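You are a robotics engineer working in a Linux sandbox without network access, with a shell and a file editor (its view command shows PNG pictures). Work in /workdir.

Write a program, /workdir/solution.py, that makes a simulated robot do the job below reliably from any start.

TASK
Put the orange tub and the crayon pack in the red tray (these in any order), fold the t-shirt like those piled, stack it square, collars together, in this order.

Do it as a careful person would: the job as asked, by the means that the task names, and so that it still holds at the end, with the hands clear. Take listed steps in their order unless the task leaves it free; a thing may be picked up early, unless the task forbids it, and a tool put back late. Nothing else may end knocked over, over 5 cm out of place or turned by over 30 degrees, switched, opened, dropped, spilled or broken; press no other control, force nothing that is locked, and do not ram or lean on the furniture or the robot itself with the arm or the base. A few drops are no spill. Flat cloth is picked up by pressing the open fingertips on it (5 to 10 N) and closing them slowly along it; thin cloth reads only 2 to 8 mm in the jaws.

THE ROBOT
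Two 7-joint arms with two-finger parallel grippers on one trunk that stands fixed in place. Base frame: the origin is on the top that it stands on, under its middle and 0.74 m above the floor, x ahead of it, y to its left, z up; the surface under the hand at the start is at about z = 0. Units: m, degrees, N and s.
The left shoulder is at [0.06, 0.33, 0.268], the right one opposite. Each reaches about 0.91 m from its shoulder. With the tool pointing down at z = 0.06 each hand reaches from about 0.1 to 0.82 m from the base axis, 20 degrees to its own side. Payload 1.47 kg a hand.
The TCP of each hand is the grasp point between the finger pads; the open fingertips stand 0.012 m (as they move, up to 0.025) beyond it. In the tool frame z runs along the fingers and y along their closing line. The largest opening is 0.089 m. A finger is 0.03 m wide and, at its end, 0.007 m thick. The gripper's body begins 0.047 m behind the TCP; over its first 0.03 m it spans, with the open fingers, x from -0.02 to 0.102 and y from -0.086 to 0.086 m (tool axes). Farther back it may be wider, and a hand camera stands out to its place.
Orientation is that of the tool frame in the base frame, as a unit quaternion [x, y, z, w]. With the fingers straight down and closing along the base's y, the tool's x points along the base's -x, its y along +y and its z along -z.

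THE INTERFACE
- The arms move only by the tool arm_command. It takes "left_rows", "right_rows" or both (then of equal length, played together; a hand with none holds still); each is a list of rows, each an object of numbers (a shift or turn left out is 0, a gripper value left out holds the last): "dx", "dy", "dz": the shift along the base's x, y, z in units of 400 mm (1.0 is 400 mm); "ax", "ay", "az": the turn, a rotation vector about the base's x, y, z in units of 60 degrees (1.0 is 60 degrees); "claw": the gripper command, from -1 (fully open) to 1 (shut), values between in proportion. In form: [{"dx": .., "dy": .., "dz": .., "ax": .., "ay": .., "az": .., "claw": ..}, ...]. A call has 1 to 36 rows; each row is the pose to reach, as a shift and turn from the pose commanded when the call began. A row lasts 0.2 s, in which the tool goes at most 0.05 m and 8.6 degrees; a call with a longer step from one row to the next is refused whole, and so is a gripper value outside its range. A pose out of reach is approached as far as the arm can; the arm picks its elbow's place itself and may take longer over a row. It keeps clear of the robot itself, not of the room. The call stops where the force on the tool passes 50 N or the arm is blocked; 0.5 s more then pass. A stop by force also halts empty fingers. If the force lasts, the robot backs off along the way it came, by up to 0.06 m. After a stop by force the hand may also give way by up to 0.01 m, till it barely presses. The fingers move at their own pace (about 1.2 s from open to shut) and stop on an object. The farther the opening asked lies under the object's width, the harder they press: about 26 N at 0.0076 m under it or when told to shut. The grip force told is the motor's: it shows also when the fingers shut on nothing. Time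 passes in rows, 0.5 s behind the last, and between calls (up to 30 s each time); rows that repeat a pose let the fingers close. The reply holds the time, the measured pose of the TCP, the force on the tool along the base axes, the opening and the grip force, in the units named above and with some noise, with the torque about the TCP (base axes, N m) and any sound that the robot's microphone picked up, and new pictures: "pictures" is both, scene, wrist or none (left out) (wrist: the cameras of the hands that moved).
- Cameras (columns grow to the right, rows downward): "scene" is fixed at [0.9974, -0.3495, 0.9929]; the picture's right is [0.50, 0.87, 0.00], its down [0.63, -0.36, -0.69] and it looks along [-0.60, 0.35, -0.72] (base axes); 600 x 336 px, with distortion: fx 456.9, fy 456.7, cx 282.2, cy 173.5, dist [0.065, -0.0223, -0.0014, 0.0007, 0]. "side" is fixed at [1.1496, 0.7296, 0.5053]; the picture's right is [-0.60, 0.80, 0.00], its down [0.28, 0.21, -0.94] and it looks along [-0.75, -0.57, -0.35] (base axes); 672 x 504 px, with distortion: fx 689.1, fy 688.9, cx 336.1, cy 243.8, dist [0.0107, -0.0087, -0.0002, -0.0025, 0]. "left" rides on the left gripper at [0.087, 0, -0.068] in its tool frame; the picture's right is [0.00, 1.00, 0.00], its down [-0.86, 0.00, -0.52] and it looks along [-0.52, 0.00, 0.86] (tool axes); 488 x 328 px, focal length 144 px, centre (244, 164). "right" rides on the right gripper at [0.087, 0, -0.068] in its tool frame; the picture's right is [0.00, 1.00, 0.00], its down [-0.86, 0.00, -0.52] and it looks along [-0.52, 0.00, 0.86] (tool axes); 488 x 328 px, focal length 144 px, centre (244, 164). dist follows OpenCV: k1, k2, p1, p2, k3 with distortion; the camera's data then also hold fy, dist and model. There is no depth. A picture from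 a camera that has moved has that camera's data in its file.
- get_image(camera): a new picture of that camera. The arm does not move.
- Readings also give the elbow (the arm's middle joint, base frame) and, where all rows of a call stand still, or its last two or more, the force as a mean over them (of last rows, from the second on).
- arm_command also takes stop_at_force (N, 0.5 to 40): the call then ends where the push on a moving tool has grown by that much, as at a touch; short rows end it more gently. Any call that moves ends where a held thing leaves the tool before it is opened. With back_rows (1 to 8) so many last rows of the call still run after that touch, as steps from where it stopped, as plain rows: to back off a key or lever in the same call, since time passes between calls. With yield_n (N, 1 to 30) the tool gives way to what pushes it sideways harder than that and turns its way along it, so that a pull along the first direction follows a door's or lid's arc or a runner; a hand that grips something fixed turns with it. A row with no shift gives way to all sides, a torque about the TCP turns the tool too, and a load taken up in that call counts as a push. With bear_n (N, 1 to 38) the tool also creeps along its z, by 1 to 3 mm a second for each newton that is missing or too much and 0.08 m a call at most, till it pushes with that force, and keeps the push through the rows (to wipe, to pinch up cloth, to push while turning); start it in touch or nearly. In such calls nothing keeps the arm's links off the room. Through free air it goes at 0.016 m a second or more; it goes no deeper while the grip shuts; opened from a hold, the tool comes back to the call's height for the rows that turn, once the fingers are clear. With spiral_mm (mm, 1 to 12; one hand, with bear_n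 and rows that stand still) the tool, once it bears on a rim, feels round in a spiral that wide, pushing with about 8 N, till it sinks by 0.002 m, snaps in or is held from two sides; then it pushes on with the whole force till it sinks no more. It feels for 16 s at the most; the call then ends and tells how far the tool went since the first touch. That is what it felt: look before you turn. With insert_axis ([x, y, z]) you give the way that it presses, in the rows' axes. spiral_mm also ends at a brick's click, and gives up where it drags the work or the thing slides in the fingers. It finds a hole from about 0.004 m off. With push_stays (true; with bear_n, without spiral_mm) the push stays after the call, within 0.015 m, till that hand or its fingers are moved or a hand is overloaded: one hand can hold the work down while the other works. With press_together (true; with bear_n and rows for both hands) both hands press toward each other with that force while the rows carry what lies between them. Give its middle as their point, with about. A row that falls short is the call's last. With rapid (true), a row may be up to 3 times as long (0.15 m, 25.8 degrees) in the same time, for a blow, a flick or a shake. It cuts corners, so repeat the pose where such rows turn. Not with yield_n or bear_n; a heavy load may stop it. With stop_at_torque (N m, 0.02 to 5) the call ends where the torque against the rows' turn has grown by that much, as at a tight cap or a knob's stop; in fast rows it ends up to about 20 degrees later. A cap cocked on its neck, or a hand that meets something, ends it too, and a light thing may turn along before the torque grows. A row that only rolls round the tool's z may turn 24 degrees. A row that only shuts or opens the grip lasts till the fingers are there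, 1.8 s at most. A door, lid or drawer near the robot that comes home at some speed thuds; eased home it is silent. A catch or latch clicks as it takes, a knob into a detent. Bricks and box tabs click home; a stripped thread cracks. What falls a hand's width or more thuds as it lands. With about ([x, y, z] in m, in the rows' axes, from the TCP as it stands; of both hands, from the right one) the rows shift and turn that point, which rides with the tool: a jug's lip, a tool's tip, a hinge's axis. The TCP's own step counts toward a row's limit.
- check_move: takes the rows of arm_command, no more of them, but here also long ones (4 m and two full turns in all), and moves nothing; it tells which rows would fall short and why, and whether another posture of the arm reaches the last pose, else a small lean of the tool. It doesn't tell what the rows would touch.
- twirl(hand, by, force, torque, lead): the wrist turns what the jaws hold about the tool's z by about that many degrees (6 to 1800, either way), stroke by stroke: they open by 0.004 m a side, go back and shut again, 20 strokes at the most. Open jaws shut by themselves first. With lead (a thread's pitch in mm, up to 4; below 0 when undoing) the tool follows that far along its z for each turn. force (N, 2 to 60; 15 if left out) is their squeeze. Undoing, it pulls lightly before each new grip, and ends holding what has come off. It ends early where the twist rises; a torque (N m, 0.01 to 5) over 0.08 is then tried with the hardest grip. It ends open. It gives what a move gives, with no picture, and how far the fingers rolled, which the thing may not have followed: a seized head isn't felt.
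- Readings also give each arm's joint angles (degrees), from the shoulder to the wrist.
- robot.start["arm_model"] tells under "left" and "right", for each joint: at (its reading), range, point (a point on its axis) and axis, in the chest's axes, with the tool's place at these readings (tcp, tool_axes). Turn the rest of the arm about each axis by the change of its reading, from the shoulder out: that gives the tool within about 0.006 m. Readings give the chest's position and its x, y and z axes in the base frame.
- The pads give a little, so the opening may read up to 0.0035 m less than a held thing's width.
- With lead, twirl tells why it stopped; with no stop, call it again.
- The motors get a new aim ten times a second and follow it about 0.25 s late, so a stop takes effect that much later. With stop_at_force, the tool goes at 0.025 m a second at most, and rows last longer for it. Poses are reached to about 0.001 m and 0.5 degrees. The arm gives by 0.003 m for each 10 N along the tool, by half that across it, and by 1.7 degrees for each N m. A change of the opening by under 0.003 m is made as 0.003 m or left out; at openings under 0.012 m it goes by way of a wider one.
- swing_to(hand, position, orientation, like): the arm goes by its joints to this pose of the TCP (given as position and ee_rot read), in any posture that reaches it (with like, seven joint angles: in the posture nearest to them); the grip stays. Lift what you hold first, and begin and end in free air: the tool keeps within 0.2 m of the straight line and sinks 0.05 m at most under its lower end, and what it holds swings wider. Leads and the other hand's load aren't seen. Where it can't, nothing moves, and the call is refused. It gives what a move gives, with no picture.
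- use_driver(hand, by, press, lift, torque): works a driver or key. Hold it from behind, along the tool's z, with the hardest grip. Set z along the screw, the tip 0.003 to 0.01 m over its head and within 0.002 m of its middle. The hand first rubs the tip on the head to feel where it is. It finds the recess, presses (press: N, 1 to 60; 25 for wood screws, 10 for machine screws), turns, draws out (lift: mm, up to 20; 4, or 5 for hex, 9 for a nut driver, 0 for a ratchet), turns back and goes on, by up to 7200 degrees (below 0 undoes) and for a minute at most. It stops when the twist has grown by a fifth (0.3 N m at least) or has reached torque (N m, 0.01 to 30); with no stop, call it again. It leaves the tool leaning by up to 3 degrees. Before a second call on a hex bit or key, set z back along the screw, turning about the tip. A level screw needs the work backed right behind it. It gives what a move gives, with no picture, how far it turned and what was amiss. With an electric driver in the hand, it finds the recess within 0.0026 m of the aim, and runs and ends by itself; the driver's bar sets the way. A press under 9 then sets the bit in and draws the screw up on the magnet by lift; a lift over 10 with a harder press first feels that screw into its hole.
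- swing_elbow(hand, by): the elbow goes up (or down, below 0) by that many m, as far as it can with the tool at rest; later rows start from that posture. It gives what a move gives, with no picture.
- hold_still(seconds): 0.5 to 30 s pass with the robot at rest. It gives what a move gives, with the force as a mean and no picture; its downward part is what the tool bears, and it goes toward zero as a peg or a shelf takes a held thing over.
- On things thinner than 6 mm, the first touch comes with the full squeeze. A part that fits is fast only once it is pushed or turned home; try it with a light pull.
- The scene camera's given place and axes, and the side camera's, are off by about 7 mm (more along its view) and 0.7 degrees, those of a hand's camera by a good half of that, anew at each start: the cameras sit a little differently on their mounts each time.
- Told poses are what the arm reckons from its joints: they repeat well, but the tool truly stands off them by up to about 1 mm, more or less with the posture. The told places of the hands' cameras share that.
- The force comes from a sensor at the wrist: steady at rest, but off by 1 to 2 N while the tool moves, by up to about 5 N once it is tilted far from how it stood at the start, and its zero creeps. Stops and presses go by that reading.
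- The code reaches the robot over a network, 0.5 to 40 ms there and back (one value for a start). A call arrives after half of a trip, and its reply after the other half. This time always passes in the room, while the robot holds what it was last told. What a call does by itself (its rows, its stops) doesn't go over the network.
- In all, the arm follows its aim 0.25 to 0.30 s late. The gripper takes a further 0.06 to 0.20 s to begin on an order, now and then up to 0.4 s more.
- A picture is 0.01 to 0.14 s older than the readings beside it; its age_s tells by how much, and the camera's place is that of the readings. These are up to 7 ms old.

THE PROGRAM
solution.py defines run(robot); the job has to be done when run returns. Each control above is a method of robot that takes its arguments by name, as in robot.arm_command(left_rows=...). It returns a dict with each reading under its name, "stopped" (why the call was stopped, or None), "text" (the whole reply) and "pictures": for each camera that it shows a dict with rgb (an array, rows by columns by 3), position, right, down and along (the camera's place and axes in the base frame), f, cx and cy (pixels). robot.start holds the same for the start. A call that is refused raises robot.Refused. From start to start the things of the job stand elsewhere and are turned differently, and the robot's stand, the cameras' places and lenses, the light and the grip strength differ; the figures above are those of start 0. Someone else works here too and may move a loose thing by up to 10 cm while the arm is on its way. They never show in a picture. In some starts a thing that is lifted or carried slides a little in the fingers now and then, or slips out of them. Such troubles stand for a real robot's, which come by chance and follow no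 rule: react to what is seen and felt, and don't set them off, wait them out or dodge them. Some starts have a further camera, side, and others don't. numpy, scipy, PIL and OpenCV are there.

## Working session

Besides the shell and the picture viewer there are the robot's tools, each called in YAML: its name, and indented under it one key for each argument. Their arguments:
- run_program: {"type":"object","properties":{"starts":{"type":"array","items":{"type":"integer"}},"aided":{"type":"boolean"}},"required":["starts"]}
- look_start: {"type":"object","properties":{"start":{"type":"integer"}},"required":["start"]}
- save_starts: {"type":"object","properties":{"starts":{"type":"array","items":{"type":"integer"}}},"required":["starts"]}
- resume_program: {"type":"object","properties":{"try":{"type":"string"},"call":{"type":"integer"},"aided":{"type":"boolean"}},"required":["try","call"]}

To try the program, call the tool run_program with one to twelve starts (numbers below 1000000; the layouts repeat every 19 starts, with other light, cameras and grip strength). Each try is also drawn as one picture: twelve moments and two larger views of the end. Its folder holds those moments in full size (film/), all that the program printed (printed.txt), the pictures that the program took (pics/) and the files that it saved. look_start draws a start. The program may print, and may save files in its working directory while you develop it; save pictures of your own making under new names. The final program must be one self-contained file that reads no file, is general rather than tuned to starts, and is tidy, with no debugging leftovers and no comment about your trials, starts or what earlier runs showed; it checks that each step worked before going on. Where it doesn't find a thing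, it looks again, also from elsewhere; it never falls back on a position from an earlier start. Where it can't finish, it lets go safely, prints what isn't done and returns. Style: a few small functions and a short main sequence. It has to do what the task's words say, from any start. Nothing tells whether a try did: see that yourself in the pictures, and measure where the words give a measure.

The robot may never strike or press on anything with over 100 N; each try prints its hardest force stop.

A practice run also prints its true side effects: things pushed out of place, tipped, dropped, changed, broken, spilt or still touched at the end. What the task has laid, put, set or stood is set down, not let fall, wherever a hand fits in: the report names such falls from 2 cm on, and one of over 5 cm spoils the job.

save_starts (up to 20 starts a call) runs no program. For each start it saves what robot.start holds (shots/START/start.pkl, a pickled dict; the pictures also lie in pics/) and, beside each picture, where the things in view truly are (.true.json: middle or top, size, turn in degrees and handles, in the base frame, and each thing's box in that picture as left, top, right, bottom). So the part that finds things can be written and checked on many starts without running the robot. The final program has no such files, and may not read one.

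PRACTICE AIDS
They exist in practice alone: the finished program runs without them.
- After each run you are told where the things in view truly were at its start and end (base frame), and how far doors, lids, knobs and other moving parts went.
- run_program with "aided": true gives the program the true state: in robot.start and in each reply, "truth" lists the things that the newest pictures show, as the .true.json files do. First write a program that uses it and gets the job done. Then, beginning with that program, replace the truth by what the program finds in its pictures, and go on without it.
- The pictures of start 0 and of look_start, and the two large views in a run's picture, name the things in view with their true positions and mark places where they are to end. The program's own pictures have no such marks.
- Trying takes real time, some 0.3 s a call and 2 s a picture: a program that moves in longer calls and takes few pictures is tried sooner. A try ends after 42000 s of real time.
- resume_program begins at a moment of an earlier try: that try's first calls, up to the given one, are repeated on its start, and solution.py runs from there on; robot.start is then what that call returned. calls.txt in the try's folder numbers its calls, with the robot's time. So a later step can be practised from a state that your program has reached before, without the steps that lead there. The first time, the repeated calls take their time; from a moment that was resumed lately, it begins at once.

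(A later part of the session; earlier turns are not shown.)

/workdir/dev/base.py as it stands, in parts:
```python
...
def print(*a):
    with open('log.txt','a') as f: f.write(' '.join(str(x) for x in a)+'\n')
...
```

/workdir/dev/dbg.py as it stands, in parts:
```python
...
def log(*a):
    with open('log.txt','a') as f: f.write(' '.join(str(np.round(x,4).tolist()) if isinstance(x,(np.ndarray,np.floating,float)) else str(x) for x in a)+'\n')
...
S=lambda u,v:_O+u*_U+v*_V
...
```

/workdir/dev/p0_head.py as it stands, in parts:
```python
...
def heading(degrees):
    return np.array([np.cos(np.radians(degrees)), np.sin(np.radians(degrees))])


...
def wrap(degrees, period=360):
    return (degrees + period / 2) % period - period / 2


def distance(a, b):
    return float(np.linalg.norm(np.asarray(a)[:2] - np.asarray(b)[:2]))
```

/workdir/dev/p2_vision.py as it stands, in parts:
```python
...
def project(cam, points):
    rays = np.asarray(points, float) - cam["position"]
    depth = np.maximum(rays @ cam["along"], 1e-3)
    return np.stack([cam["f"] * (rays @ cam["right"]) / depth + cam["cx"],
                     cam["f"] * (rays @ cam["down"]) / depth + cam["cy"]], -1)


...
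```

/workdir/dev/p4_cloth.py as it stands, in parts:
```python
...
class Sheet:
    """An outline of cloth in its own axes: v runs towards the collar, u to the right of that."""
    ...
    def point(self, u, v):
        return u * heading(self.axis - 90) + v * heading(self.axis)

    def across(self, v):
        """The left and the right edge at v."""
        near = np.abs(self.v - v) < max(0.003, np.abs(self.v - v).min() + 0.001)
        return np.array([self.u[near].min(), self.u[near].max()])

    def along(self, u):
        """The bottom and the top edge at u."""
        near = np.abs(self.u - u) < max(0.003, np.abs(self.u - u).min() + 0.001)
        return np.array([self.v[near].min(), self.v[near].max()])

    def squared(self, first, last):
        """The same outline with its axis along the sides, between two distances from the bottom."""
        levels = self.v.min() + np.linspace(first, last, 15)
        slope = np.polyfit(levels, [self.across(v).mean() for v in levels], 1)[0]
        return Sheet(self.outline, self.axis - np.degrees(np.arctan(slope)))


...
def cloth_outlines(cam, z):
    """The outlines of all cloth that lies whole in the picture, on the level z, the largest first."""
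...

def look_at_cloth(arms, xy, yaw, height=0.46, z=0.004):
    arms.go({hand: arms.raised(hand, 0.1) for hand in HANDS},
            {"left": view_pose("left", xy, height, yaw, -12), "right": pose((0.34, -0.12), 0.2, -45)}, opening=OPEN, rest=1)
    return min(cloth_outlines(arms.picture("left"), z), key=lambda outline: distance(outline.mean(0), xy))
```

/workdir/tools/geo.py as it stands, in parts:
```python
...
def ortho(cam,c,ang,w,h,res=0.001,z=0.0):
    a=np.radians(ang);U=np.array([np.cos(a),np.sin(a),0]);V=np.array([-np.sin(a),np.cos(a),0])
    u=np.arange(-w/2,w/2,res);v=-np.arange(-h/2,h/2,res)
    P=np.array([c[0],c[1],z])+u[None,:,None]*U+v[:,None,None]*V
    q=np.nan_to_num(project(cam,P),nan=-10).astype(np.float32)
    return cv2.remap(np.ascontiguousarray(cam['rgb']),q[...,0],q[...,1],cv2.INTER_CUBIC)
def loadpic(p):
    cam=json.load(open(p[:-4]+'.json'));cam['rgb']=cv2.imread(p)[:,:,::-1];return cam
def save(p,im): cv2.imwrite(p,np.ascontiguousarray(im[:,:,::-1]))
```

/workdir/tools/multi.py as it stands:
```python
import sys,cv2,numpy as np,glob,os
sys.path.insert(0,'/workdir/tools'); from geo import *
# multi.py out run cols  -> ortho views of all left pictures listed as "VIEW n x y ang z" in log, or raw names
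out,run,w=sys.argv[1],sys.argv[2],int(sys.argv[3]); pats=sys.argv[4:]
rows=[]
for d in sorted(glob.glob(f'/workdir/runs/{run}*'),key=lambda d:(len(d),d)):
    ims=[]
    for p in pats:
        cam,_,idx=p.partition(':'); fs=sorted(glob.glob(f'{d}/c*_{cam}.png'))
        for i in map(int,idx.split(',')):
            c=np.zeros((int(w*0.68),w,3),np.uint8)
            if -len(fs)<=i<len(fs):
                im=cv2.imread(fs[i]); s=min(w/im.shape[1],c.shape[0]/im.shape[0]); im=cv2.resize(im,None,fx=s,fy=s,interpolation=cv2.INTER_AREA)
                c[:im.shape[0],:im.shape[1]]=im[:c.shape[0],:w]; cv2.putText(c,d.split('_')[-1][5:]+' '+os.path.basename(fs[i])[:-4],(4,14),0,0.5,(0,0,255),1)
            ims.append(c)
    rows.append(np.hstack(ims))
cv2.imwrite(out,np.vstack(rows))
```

View /workdir/out/a.png

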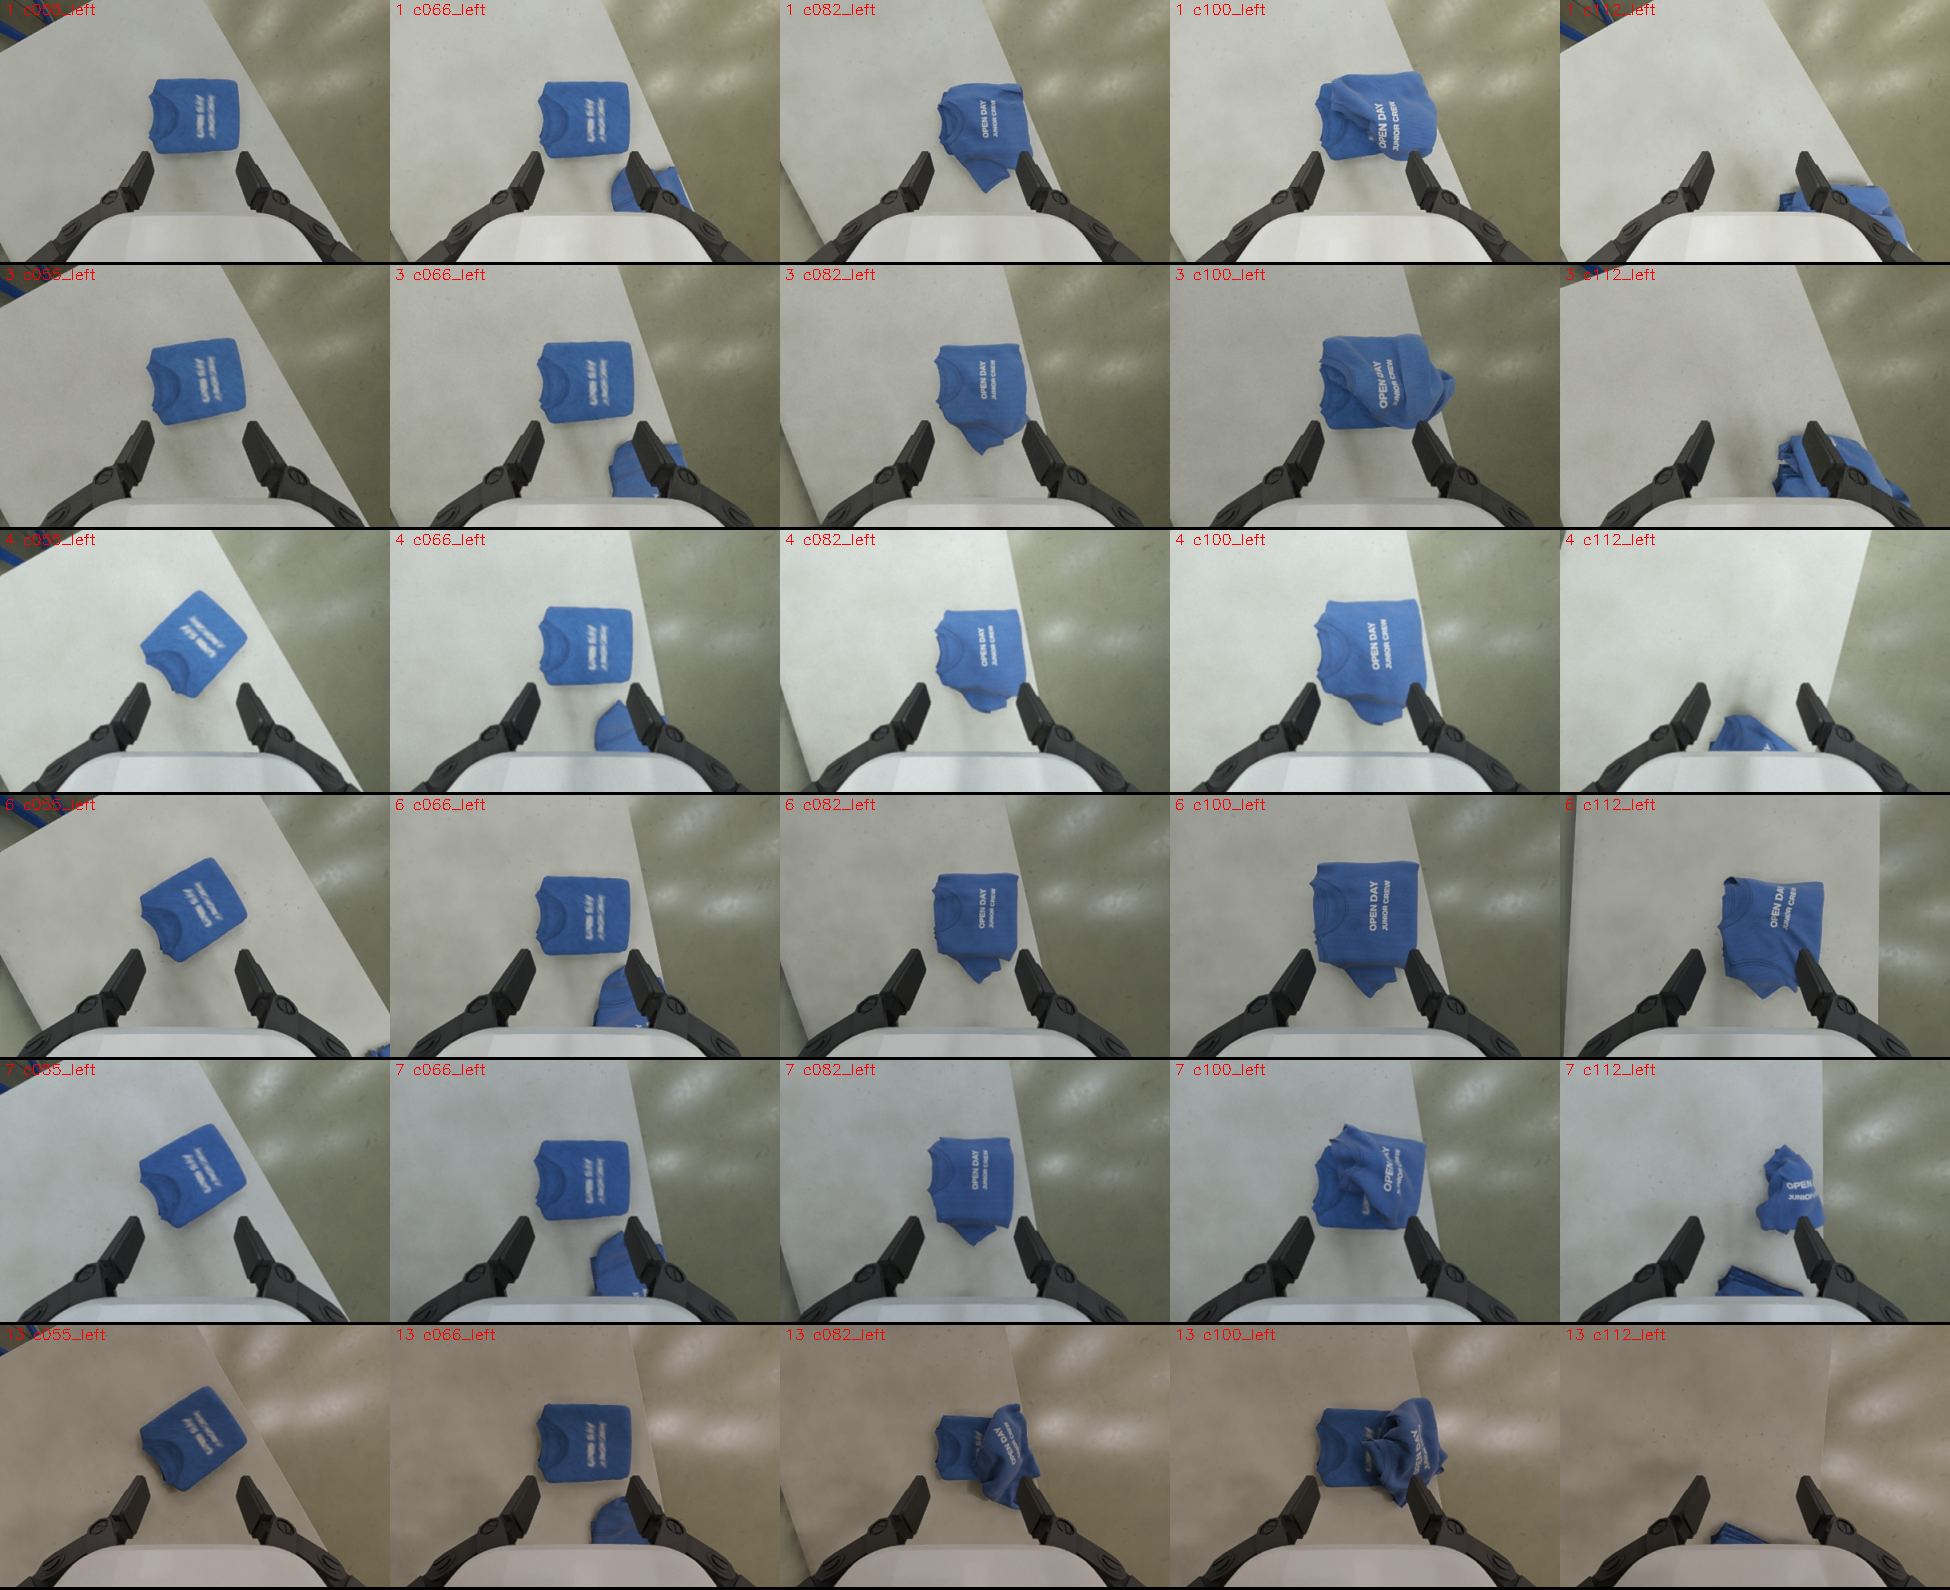

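```bash
cd /workdir; for s in 13 3 4 7 6 1; do echo == $s; head -1 runs/014_start$s/log.txt; grep -E "^\[(40|44|7[0-5]|8[89]|9[0-3]|10[3-9]|110)\]" runs/014_start$s/log.txt | grep -v get_image| sed -E 's/, /,/g; s/eL.*\] //; s/uv\[[^]]*\] //g' | cut -c1-150 | awk '{t=$3; sub("s","",t); if (t+0>45) print}'; done
```

```text
== 13
{'W': 0.18, 'L': 0.229, 'op1': 0.028, 'op2': 0.032, 'ten': 0.008, 'step': 0.035, 'off': 0.018, 'N': 6, 'N0': 8}
[40] t=61.6 270s L z0.0274 F[-0.9,0.4,8.1] op0.0048 g5.9 R z0.0271 F[0.7,0.4,6.7] op0.0044 g21.5 
[44] t=69.9 132s L z0.0294 F[-1.0,0.5,3.8] op0.0048 g6.0 R z0.0312 F[0.2,1.0,5.7] op0.0035 g21.5 
[71] t=115.7 210s L z0.029 F[0.9,-0.2,4.2] op0.0 g0.7 R z0.031 F[0.1,-0.3,7.4] op0.0064 g13.9 
[72] t=120.2 148s L z0.4125 F[0.4,0.2,0.4] op0.0 g0.9 R z0.4094 F[0.8,-0.4,-0.8] op0.0059 g13.9 
[75] t=124.0 142s L z0.0777 F[0.3,0.4,0.6] op0.0 g0.6 R z0.0728 F[0.7,-0.7,3.3] op0.0048 g21.8 
[89] t=147.4 88s L z0.0676 F[0.4,0.7,1.4] op0.0 g17.1 R z0.07 F[1.7,-0.6,5.8] op0.0035 g21.9 
[90] t=149.7 78s L z0.2325 F[0.4,0.1,0.3] op0.0 g17.5 R z0.2262 F[0.8,-0.3,-0.2] op0.0035 g21.6 
[93] t=151.9 78s L z0.0803 F[0.4,0.3,0.5] op0.0 g17.2 R z0.0776 F[1.2,-0.1,0.4] op0.0033 g21.8 
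[104] t=167.4 70s L z0.0648 F[-0.4,0.2,2.8] op0.0801 g0.1 stopped in row 5 (left hand): the force on the tool changed by as much as was asked; the com
[106] t=173.3 64s L z0.0567 F[0.0,-0.7,0.4] op0.0801 g0.0 
== 3
{'W': 0.18, 'L': 0.229, 'op1': 0.028, 'op2': 0.04, 'ten': 0.008, 'step': 0.035, 'off': 0.018, 'N': 4, 'N0': 5}
[40] t=57.3 114s L z0.0283 F[0.4,0.8,5.9] op0.0036 g27.9 R z0.0269 F[0.3,-0.7,6.6] op0.004 g28.3 
[44] t=65.7 182s L z0.0313 F[-1.6,0.6,6.3] op0.0032 g27.4 R z0.0311 F[-0.2,0.6,5.0] op0.0036 g27.3 
[71] t=113.3 247s L z0.0303 F[-0.6,0.7,8.4] op0.0043 g8.4 R z0.0298 F[0.0,-1.3,6.9] op0.0065 g13.7 
[72] t=117.9 153s L z0.414 F[0.2,-0.3,-0.6] op0.004 g7.4 R z0.4115 F[-0.5,-0.1,-1.1] op0.0059 g13.0 
[75] t=121.7 110s L z0.0771 F[0.2,-1.4,-0.6] op0.004 g7.5 R z0.0717 F[-2.5,1.4,2.1] op0.0049 g28.0 
[89] t=144.7 70s L z0.0732 F[-0.1,0.5,-0.4] op0.0 g22.6 R z0.0722 F[0.5,-1.6,5.1] op0.0023 g28.0 
[90] t=146.8 71s L z0.2362 F[0.0,0.3,-0.4] op0.0 g22.9 R z0.2281 F[-1.2,-0.1,-0.2] op0.0023 g28.1 
[93] t=148.8 58s L z0.0814 F[0.1,0.3,-0.5] op0.0 g23.1 R z0.077 F[0.3,-1.0,-0.5] op0.0023 g27.9 
[104] t=164.0 76s L z0.067 F[0.3,0.6,0.9] op0.0799 g0.1 stopped in row 5 (left hand): the force on the tool changed by as much as was asked; the comma
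[106] t=170.1 107s L z0.048 F[0.2,0.2,-0.8] op0.0799 g0.0 
== 4
{'W': 0.186, 'L': 0.235, 'op1': 0.028, 'op2': 0.032, 'ten': 0.008, 'step': 0.035, 'off': 0.024, 'N': 6, 'N0': 8}
[40] t=65.4 104s L z0.0273 F[0.7,-0.2,6.5] op0.0045 g17.0 R z0.0272 F[-0.1,0.5,7.2] op0.0038 g27.5 
[44] t=73.8 183s L z0.0294 F[-1.4,-0.1,4.0] op0.0045 g17.1 R z0.0324 F[-0.2,2.2,6.1] op0.0035 g28.1 
[71] t=117.0 57s L z0.0296 F[-1.1,1.4,8.5] op0.0032 g27.4 R z0.0311 F[-0.2,-0.3,7.5] op0.0048 g27.7 
[72] t=121.5 236s L z0.4134 F[0.2,-0.6,-0.3] op0.0032 g27.8 R z0.4116 F[0.2,0.6,-0.4] op0.0045 g27.8 
[75] t=125.1 213s L z0.0776 F[0.2,-0.5,0.1] op0.0032 g27.6 R z0.0711 F[-0.3,0.4,1.2] op0.0038 g27.7 
[89] t=148.6 62s L z0.0724 F[-0.1,0.0,0.2] op0.0 g22.9 R z0.0705 F[-0.4,-1.8,6.2] op0.0 g22.6 
[104] t=168.9 50s L z0.0643 F[0.4,0.0,1.3] op0.08 g0.5 stopped in row 5 (left hand): the force on the tool changed by as much as was asked; the comman
[106] t=175.0 97s L z0.0374 F[0.0,0.1,0.2] op0.08 g0.1 
== 7
{'W': 0.186, 'L': 0.229, 'op1': 0.028, 'op2': 0.04, 'ten': 0.008, 'step': 0.035, 'off': 0.028, 'N': 8, 'N0': 8}
[40] t=61.8 273s L z0.027 F[0.0,0.3,6.9] op0.0042 g24.8 R z0.0263 F[0.1,-1.1,6.9] op0.0049 g6.0 
[44] t=70.2 173s L z0.0294 F[-0.5,-0.4,4.2] op0.0042 g24.9 R z0.03 F[-0.1,1.8,3.8] op0.0049 g5.6 
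[71] t=115.4 240s L z0.0309 F[0.0,0.2,7.0] op0.008 g11.1 R z0.0286 F[0.2,-0.4,7.1] op0.0065 g11.3 
[72] t=120.1 138s L z0.4164 F[1.1,-0.9,-0.3] op0.0076 g10.5 R z0.4142 F[-0.8,1.7,0.0] op0.0065 g11.2 
[75] t=124.2 155s L z0.0772 F[1.0,-1.5,0.3] op0.0076 g10.6 R z0.0692 F[0.3,0.0,-0.4] op0.0053 g24.5 
[89] t=151.5 231s L z0.0716 F[-1.5,1.4,6.5] op0.0 g20.0 R z0.0707 F[0.5,-1.0,6.8] op0.0061 g5.0 
[90] t=153.6 112s L z0.2301 F[0.2,0.5,-0.1] op0.0 g20.4 R z0.2243 F[1.3,-0.8,-0.7] op0.003 g24.9 
[93] t=155.7 106s L z0.0785 F[-0.1,0.4,0.3] op0.0 g20.3 R z0.0774 F[0.3,0.3,0.6] op0.003 g24.6 
[104] t=171.5 75s L z0.0675 F[0.4,0.5,1.9] op0.0802 g0.1 stopped in row 5 (left hand): the force on the tool changed by as much as was asked; the comm
[105] t=172.8 47s L z0.0646 F[-0.8,0.2,4.7] op0.0809 g1.4 
[106] t=177.4 135s L z0.0426 F[0.3,0.0,1.3] op0.0802 g0.5 
== 6
{'W': 0.18, 'L': 0.225, 'op1': 0.028, 'op2': 0.032, 'ten': 0.008, 'step': 0.025, 'off': 0.018, 'N': 6, 'N0': 8}
[40] t=60.8 162s L z0.0264 F[-0.3,0.9,6.7] op0.0032 g26.8 R z0.0274 F[-0.8,0.7,7.4] op0.0038 g26.6 
[44] t=71.6 116s L z0.0299 F[-1.3,0.3,4.3] op0.0028 g27.0 R z0.0317 F[-0.4,1.8,5.6] op0.0046 g26.7 
[71] t=113.2 91s L z0.0302 F[0.0,0.3,6.5] op0.0056 g19.5 R z0.0297 F[-0.7,-0.3,7.6] op0.0046 g27.2 
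[72] t=118.8 177s L z0.4125 F[1.2,-2.0,-0.5] op0.0056 g17.9 R z0.4116 F[-1.1,2.4,-0.2] op0.0046 g26.8 
[75] t=123.5 180s L z0.0779 F[0.8,-1.7,0.7] op0.0056 g18.7 R z0.0721 F[-1.6,1.9,1.6] op0.0038 g26.9 
[89] t=147.2 66s L z0.0703 F[-2.8,2.1,7.4] op0.0 g21.3 R z0.0696 F[-1.2,-2.0,7.9] op0.0 g20.0 
[104] t=169.8 49s L z0.0643 F[0.6,0.5,1.1] op0.0801 g0.2 stopped in row 5 (left hand): the force on the tool changed by as much as was asked; the comm
[105] t=171.2 60s L z0.063 F[-1.6,1.2,6.1] op0.0808 g2.4 
[106] t=176.5 194s L z0.0645 F[-1.4,-0.2,3.4] op0.0805 g1.4 
== 1
{'W': 0.175, 'L': 0.229, 'op1': 0.028, 'op2': 0.028, 'ten': 0.008, 'step': 0.035, 'off': 0.014, 'N': 6, 'N0': 6}
[40] t=68.2 270s L z0.0274 F[0.2,-0.3,6.8] op0.0053 g6.6 R z0.028 F[0.4,-0.4,6.9] op0.0053 g5.2 
[44] t=76.6 91s L z0.0298 F[-1.3,0.2,4.7] op0.0053 g6.5 R z0.0313 F[-0.7,0.8,6.0] op0.0053 g5.5 
[71] t=121.9 230s L z0.029 F[0.7,-1.1,4.3] op0.0021 g10.1 R z0.0312 F[0.4,-1.8,7.3] op0.0037 g26.7 
[72] t=126.6 133s L z0.406 F[-0.1,-0.2,-0.5] op0.0021 g10.3 R z0.4042 F[0.5,-0.4,-0.1] op0.0037 g27.3 
[75] t=130.3 122s L z0.0776 F[-0.4,-0.4,-0.2] op0.0021 g10.6 R z0.0746 F[0.9,0.5,2.8] op0.0032 g27.1 
[89] t=154.9 106s L z0.0671 F[-2.4,1.2,6.4] op0.0 g21.8 R z0.0721 F[0.1,-2.5,5.8] op0.0028 g26.6 
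[90] t=157.1 66s L z0.2296 F[0.3,-0.1,-0.5] op0.0 g22.1 R z0.2275 F[0.6,0.2,0.9] op0.0028 g27.0 
[93] t=159.1 66s L z0.0779 F[0.0,-0.3,-0.5] op0.0 g21.9 R z0.0769 F[0.9,-0.3,0.8] op0.0028 g26.8 
[104] t=174.2 68s L z0.0728 F[0.0,0.3,1.8] op0.08 g0.4 stopped in row 5 (left hand): the force on the tool changed by as much as was asked; the comman
[106] t=180.1 80s L z0.041 F[0.1,-0.5,-0.4] op0.0796 g0.1 
```

```bash
cd /workdir; cat > tools/ov.py <<'E'
import sys,re,glob,numpy as np,cv2
sys.path.insert(0,'/workdir/tools'); from geo import *
U=np.array([.7071,.7071]);V=np.array([-.7071,.7071]);O=np.array([0.6155,0.1625]); S=lambda u,v:O+u*U+v*V
hd=lambda a:np.array([np.cos(np.radians(a)),np.sin(np.radians(a))])
def view(run,name,c,a,z,w=0.44,h=0.34,res=0.001,slab=True,pts=(),label=''):
    cam=loadpic(f'{run}/{name}.png'); im=np.ascontiguousarray(ortho(cam,c,a-90,w,h,res,z))
    im=np.clip(im*(170/np.percentile(im.max(2),80)),0,255).astype(np.uint8)
    px=lambda u,v:(int(round((u+w/2)/res)),int(round((h/2-v)/res)))
    if slab: cv2.rectangle(im,px(-0.0945,0.1145),px(0.0945,-0.1145),(255,255,0),1)
    for p in pts: cv2.drawMarker(im,px((p-c)@hd(a-90),(p-c)@hd(a)),(255,0,0),0,10,1)
    cv2.putText(im,label or run.split('start')[-1]+' '+name,(4,14),0,0.5,(255,0,0),1)
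    return im
E
python3 - <<'E'
import sys; sys.path.insert(0,'/workdir/tools'); from ov import *
rows=[]
for s in (3,4,6,7,1):
    run=f'/workdir/runs/014_start{s}'; L=open(run+'/log.txt').read()
    m=re.search(r'work \[(.*?), (.*?)\] (\S+)',L); c=S(float(m[1]),float(m[2])); a=float(m[3])
    l=re.search(r'\[88\].*',L)[0]; pts=[S(float(x),float(y)) for x,y in re.findall(r'uv\[(.*?), (.*?)\]',l)]
    sc=loadpic(run+'/c083_scene.png')['rgb']; cam=loadpic(run+'/c083_scene.png'); q=project(cam,[*c,0.03]).astype(int)
    crop=cv2.resize(sc[max(0,q[1]-62):q[1]+62,q[0]-80:q[0]+80],(440,340),interpolation=cv2.INTER_CUBIC)
    rows.append(np.hstack([view(run,'c066_left',c,a,0.042),view(run,'c082_left',c,a,0.052,pts=pts),view(run,'c100_left',c,a,0.052),crop]))
save('/workdir/out/a.png',np.vstack(rows))
E
```

```text
(no output)
```

View /workdir/out/a.png

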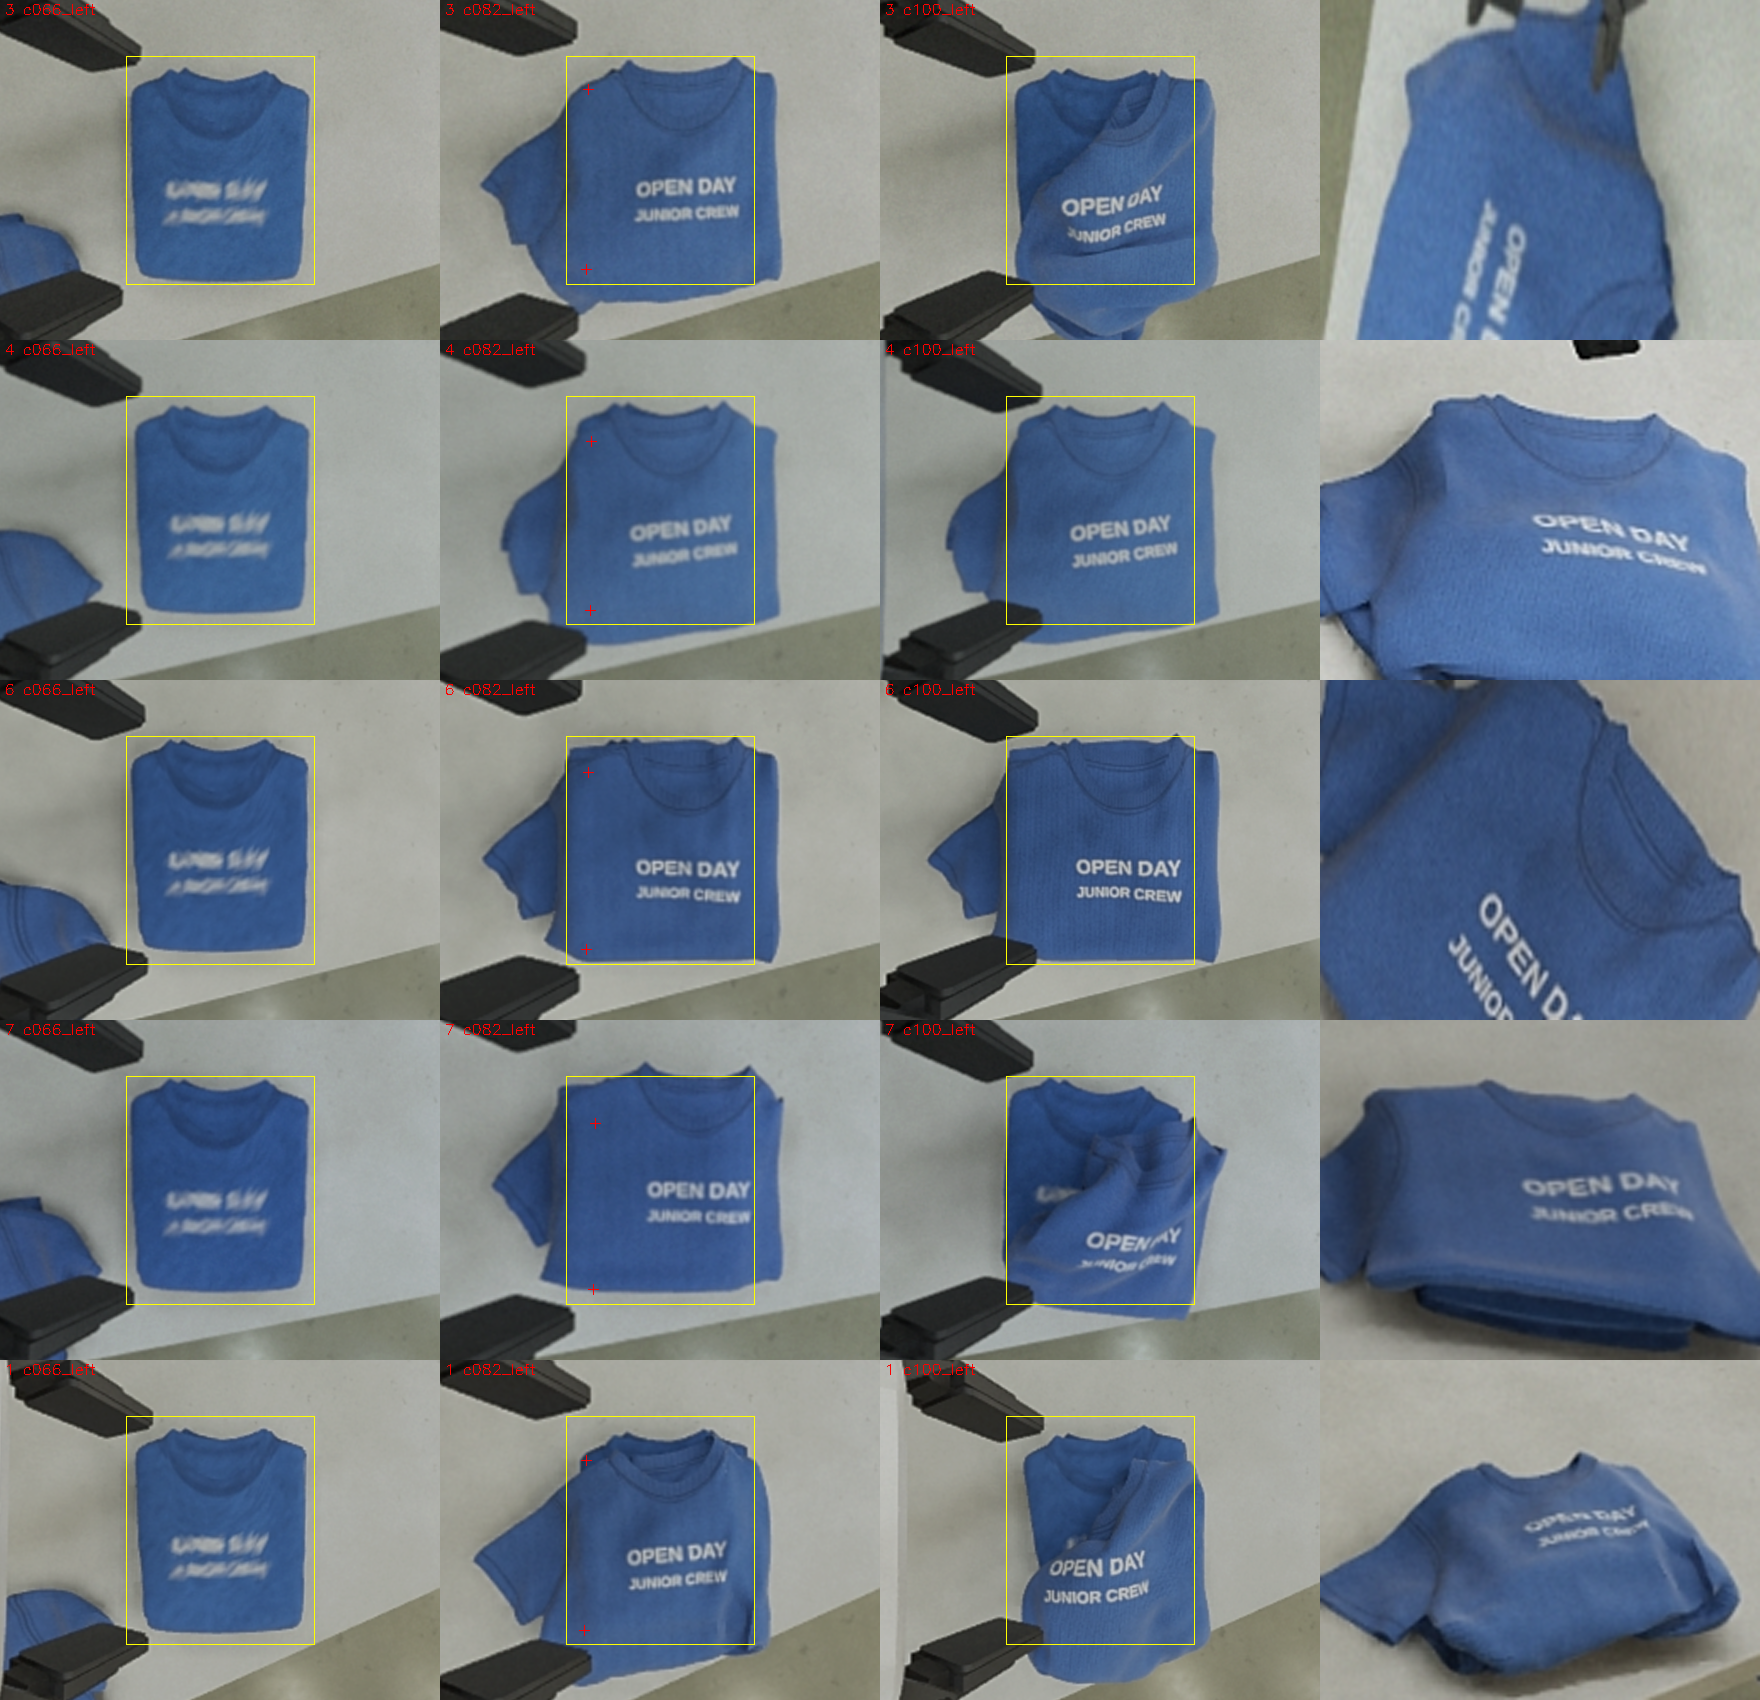

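```bash
cd /workdir; python3 - <<'E'
s=open('dev/p4_cloth.py').read()
s=s[:s.index('def look_at_cloth')]+'''def folded_shirt(outline):
    """The outline of a folded shirt, with its axis towards the notch of the collar."""
    def notch(sheet):
        middle = (sheet.u.min() + sheet.u.max()) / 2
        tops = [sheet.along(middle + u)[1] for u in (-0.05, -0.04, 0, 0.04, 0.05)]
        return min(max(tops[:2]), max(tops[3:])) - tops[2]

    turn = cv2.minAreaRect(np.float32(outline))[2]
    return max((Sheet(outline, turn + 90 * quarter) for quarter in range(4)), key=notch).squared(0.03, 0.16)
'''
s=s.replace('''    def squared(self''','''    def middle(self):
        return self.point(self.across(self.v.mean()).mean(), (self.v.min() + self.v.max()) / 2)

    def squared(self''')
open('dev/p4_cloth.py','w').write(s)
E
cat > tools/tpile.py <<'E'
import sys,re,glob; sys.path.insert(0,'/workdir/tools'); from geo import loadpic
exec(''.join(open(f).read() for f in sorted(glob.glob('/workdir/dev/p[0-4]_*.py'))))
U=np.array([.7071,.7071]);V=np.array([-.7071,.7071]);O=np.array([0.6155,0.1625]); S=lambda u,v:O+u*U+v*V
for s in (13,3,4,7,6,1):
    run=f'/workdir/runs/014_start{s}'; L=open(run+'/log.txt').read()
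    m=re.search(r'work \[(.*?), (.*?)\] (\S+)',L); w=S(float(m[1]),float(m[2])),float(m[3])
    m=re.search(r'home \[(.*?), (.*?)\] (\S+)',L); h=np.array([float(m[1]),float(m[2])]),float(m[3])
    out=[]
    for n,(c,a) in (('c002',h),('c055',h),('c066',w)):
        cam=loadpic(f'{run}/{n}_left.png'); cam={k:np.array(v) if isinstance(v,list) else v for k,v in cam.items()}
        o=min(cloth_outlines(cam,0.035),key=lambda o:distance(o.mean(0),c)); sh=folded_shirt(o); d=sh.middle()-c
        out.append(f"{n} du {d@heading(a-90)*1e3:5.1f} dv {d@heading(a)*1e3:5.1f} da {wrap(sh.axis-a):5.1f} {np.ptp(sh.u)*1e3:.0f}x{np.ptp(sh.v)*1e3:.0f}")
    print(s,' | '.join(out))
E
python3 tools/tpile.py; grep -h -E "^\[(59|60)\]" runs/014_start{3,1,4}/log.txt | cut -c1-120; grep -h -E "^\[10[3-7]\]" runs/014_start6/log.txt | cut -c1-120; tail -1 runs/014_start6/log.txt; python3 tools/multi.py out/b.png 014_start6 640 scene:2,-1; python3 tools/multi.py out/c.png 014_start6 640 side:2,-1;  python3 -c "
import cv2,numpy as np; cv2.imwrite('out/a.png',np.vstack([cv2.imread('out/b.png'),cv2.imread('out/c.png')]))"
```

```text
13 c002 du   4.3 dv   5.8 da   1.0 178x219 | c055 du   5.0 dv   0.0 da   0.9 178x216 | c066 du   4.0 dv   1.2 da   0.9 180x215
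3 c002 du   2.3 dv  -4.2 da   1.0 180x218 | c055 du   0.4 dv  -4.2 da   1.1 180x218 | c066 du  -1.2 dv  -5.3 da  -0.1 182x217
4 c002 du   2.2 dv   3.1 da   1.2 176x217 | c055 du   3.1 dv  -1.1 da   1.0 176x213 | c066 du   1.7 dv   0.6 da   0.4 177x213
7 c002 du   0.3 dv   9.2 da   0.9 180x222 | c055 du   2.3 dv   5.1 da   0.8 180x217 | c066 du  -1.6 dv   4.2 da   0.3 181x218
6 c002 du   2.2 dv   2.7 da   0.7 180x216 | c055 du   2.6 dv   3.0 da   1.0 180x217 | c066 du   0.3 dv   4.2 da   1.0 181x217
1 c002 du  -0.8 dv   0.4 da   1.3 174x211 | c055 du   1.8 dv  -1.5 da   1.3 173x208 | c066 du   1.6 dv  -0.3 da   1.4 175x209
[59] t=87.5 9s L uv[0.376, 0.163] z0.0611 F[0.2, -0.1, 1.8] op0.0805 g0.4 eL[-0.05, 0.38] q[-14, 50, -2, 78, 2, 29, 0] 
[60] t=93.0 43s L uv[0.022, 0.122] z0.0548 F[5.3, 3.9, 17.6] op0.0812 g6.3 eL[-0.25, 0.38] q[48, 17, -38, 141, -9, 4, 40
[59] t=96.8 7s L uv[0.372, 0.14] z0.0579 F[-1.2, -0.7, 2.8] op0.0805 g0.4 eL[-0.05, 0.37] q[-12, 52, -3, 75, 1, 30, 2] 
[60] t=102.3 28s L uv[0.022, 0.121] z0.0538 F[5.2, 3.7, 19.8] op0.0821 g7.6 eL[-0.26, 0.37] q[52, 19, -41, 140, -9, 6, 4
[59] t=95.7 7s L uv[0.373, 0.15] z0.0576 F[-1.8, -0.7, 3.3] op0.08 g1.5 eL[-0.05, 0.38] q[-13, 51, -2, 76, 1, 29, 2] 
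[60] t=100.4 29s L uv[0.029, 0.125] z0.0533 F[5.9, 3.0, 18.6] op0.0829 g9.8 eL[-0.19, 0.42] q[3, 14, 3, 143, -3, -1, 0] 
[103] t=167.2 5s L uv[0.017, 0.134] z0.105 F[0.0, 0.8, -0.3] op0.0801 g0.0 eL[-0.21, 0.47] q[-47, 6, 51, 143, -33, 12, 3
[104] t=169.8 49s L uv[0.018, 0.133] z0.0643 F[0.6, 0.5, 1.1] op0.0801 g0.2 eL[-0.17, 0.46] q[-34, 14, 36, 140, -59, 10,
[105] t=171.2 60s L uv[0.018, 0.133] z0.063 F[-1.6, 1.2, 6.1] op0.0808 g2.4 eL[-0.17, 0.46] q[-34, 14, 35, 139, -59, 10,
[106] t=176.5 194s L uv[0.401, 0.265] z0.0645 F[-1.4, -0.2, 3.4] op0.0805 g1.4 eL[-0.01, 0.5] q[-49, 51, 31, 83, -36, 32
[107] t=177.7 35s L uv[0.401, 0.265] z0.1221 F[0.4, 0.5, -0.5] op0.0801 g0.1 eL[-0.03, 0.51] q[-50, 46, 34, 82, -32, 37,
home [0.721, 0.635] 136.0 (array([0.7  , 0.576]), 132.0)
```

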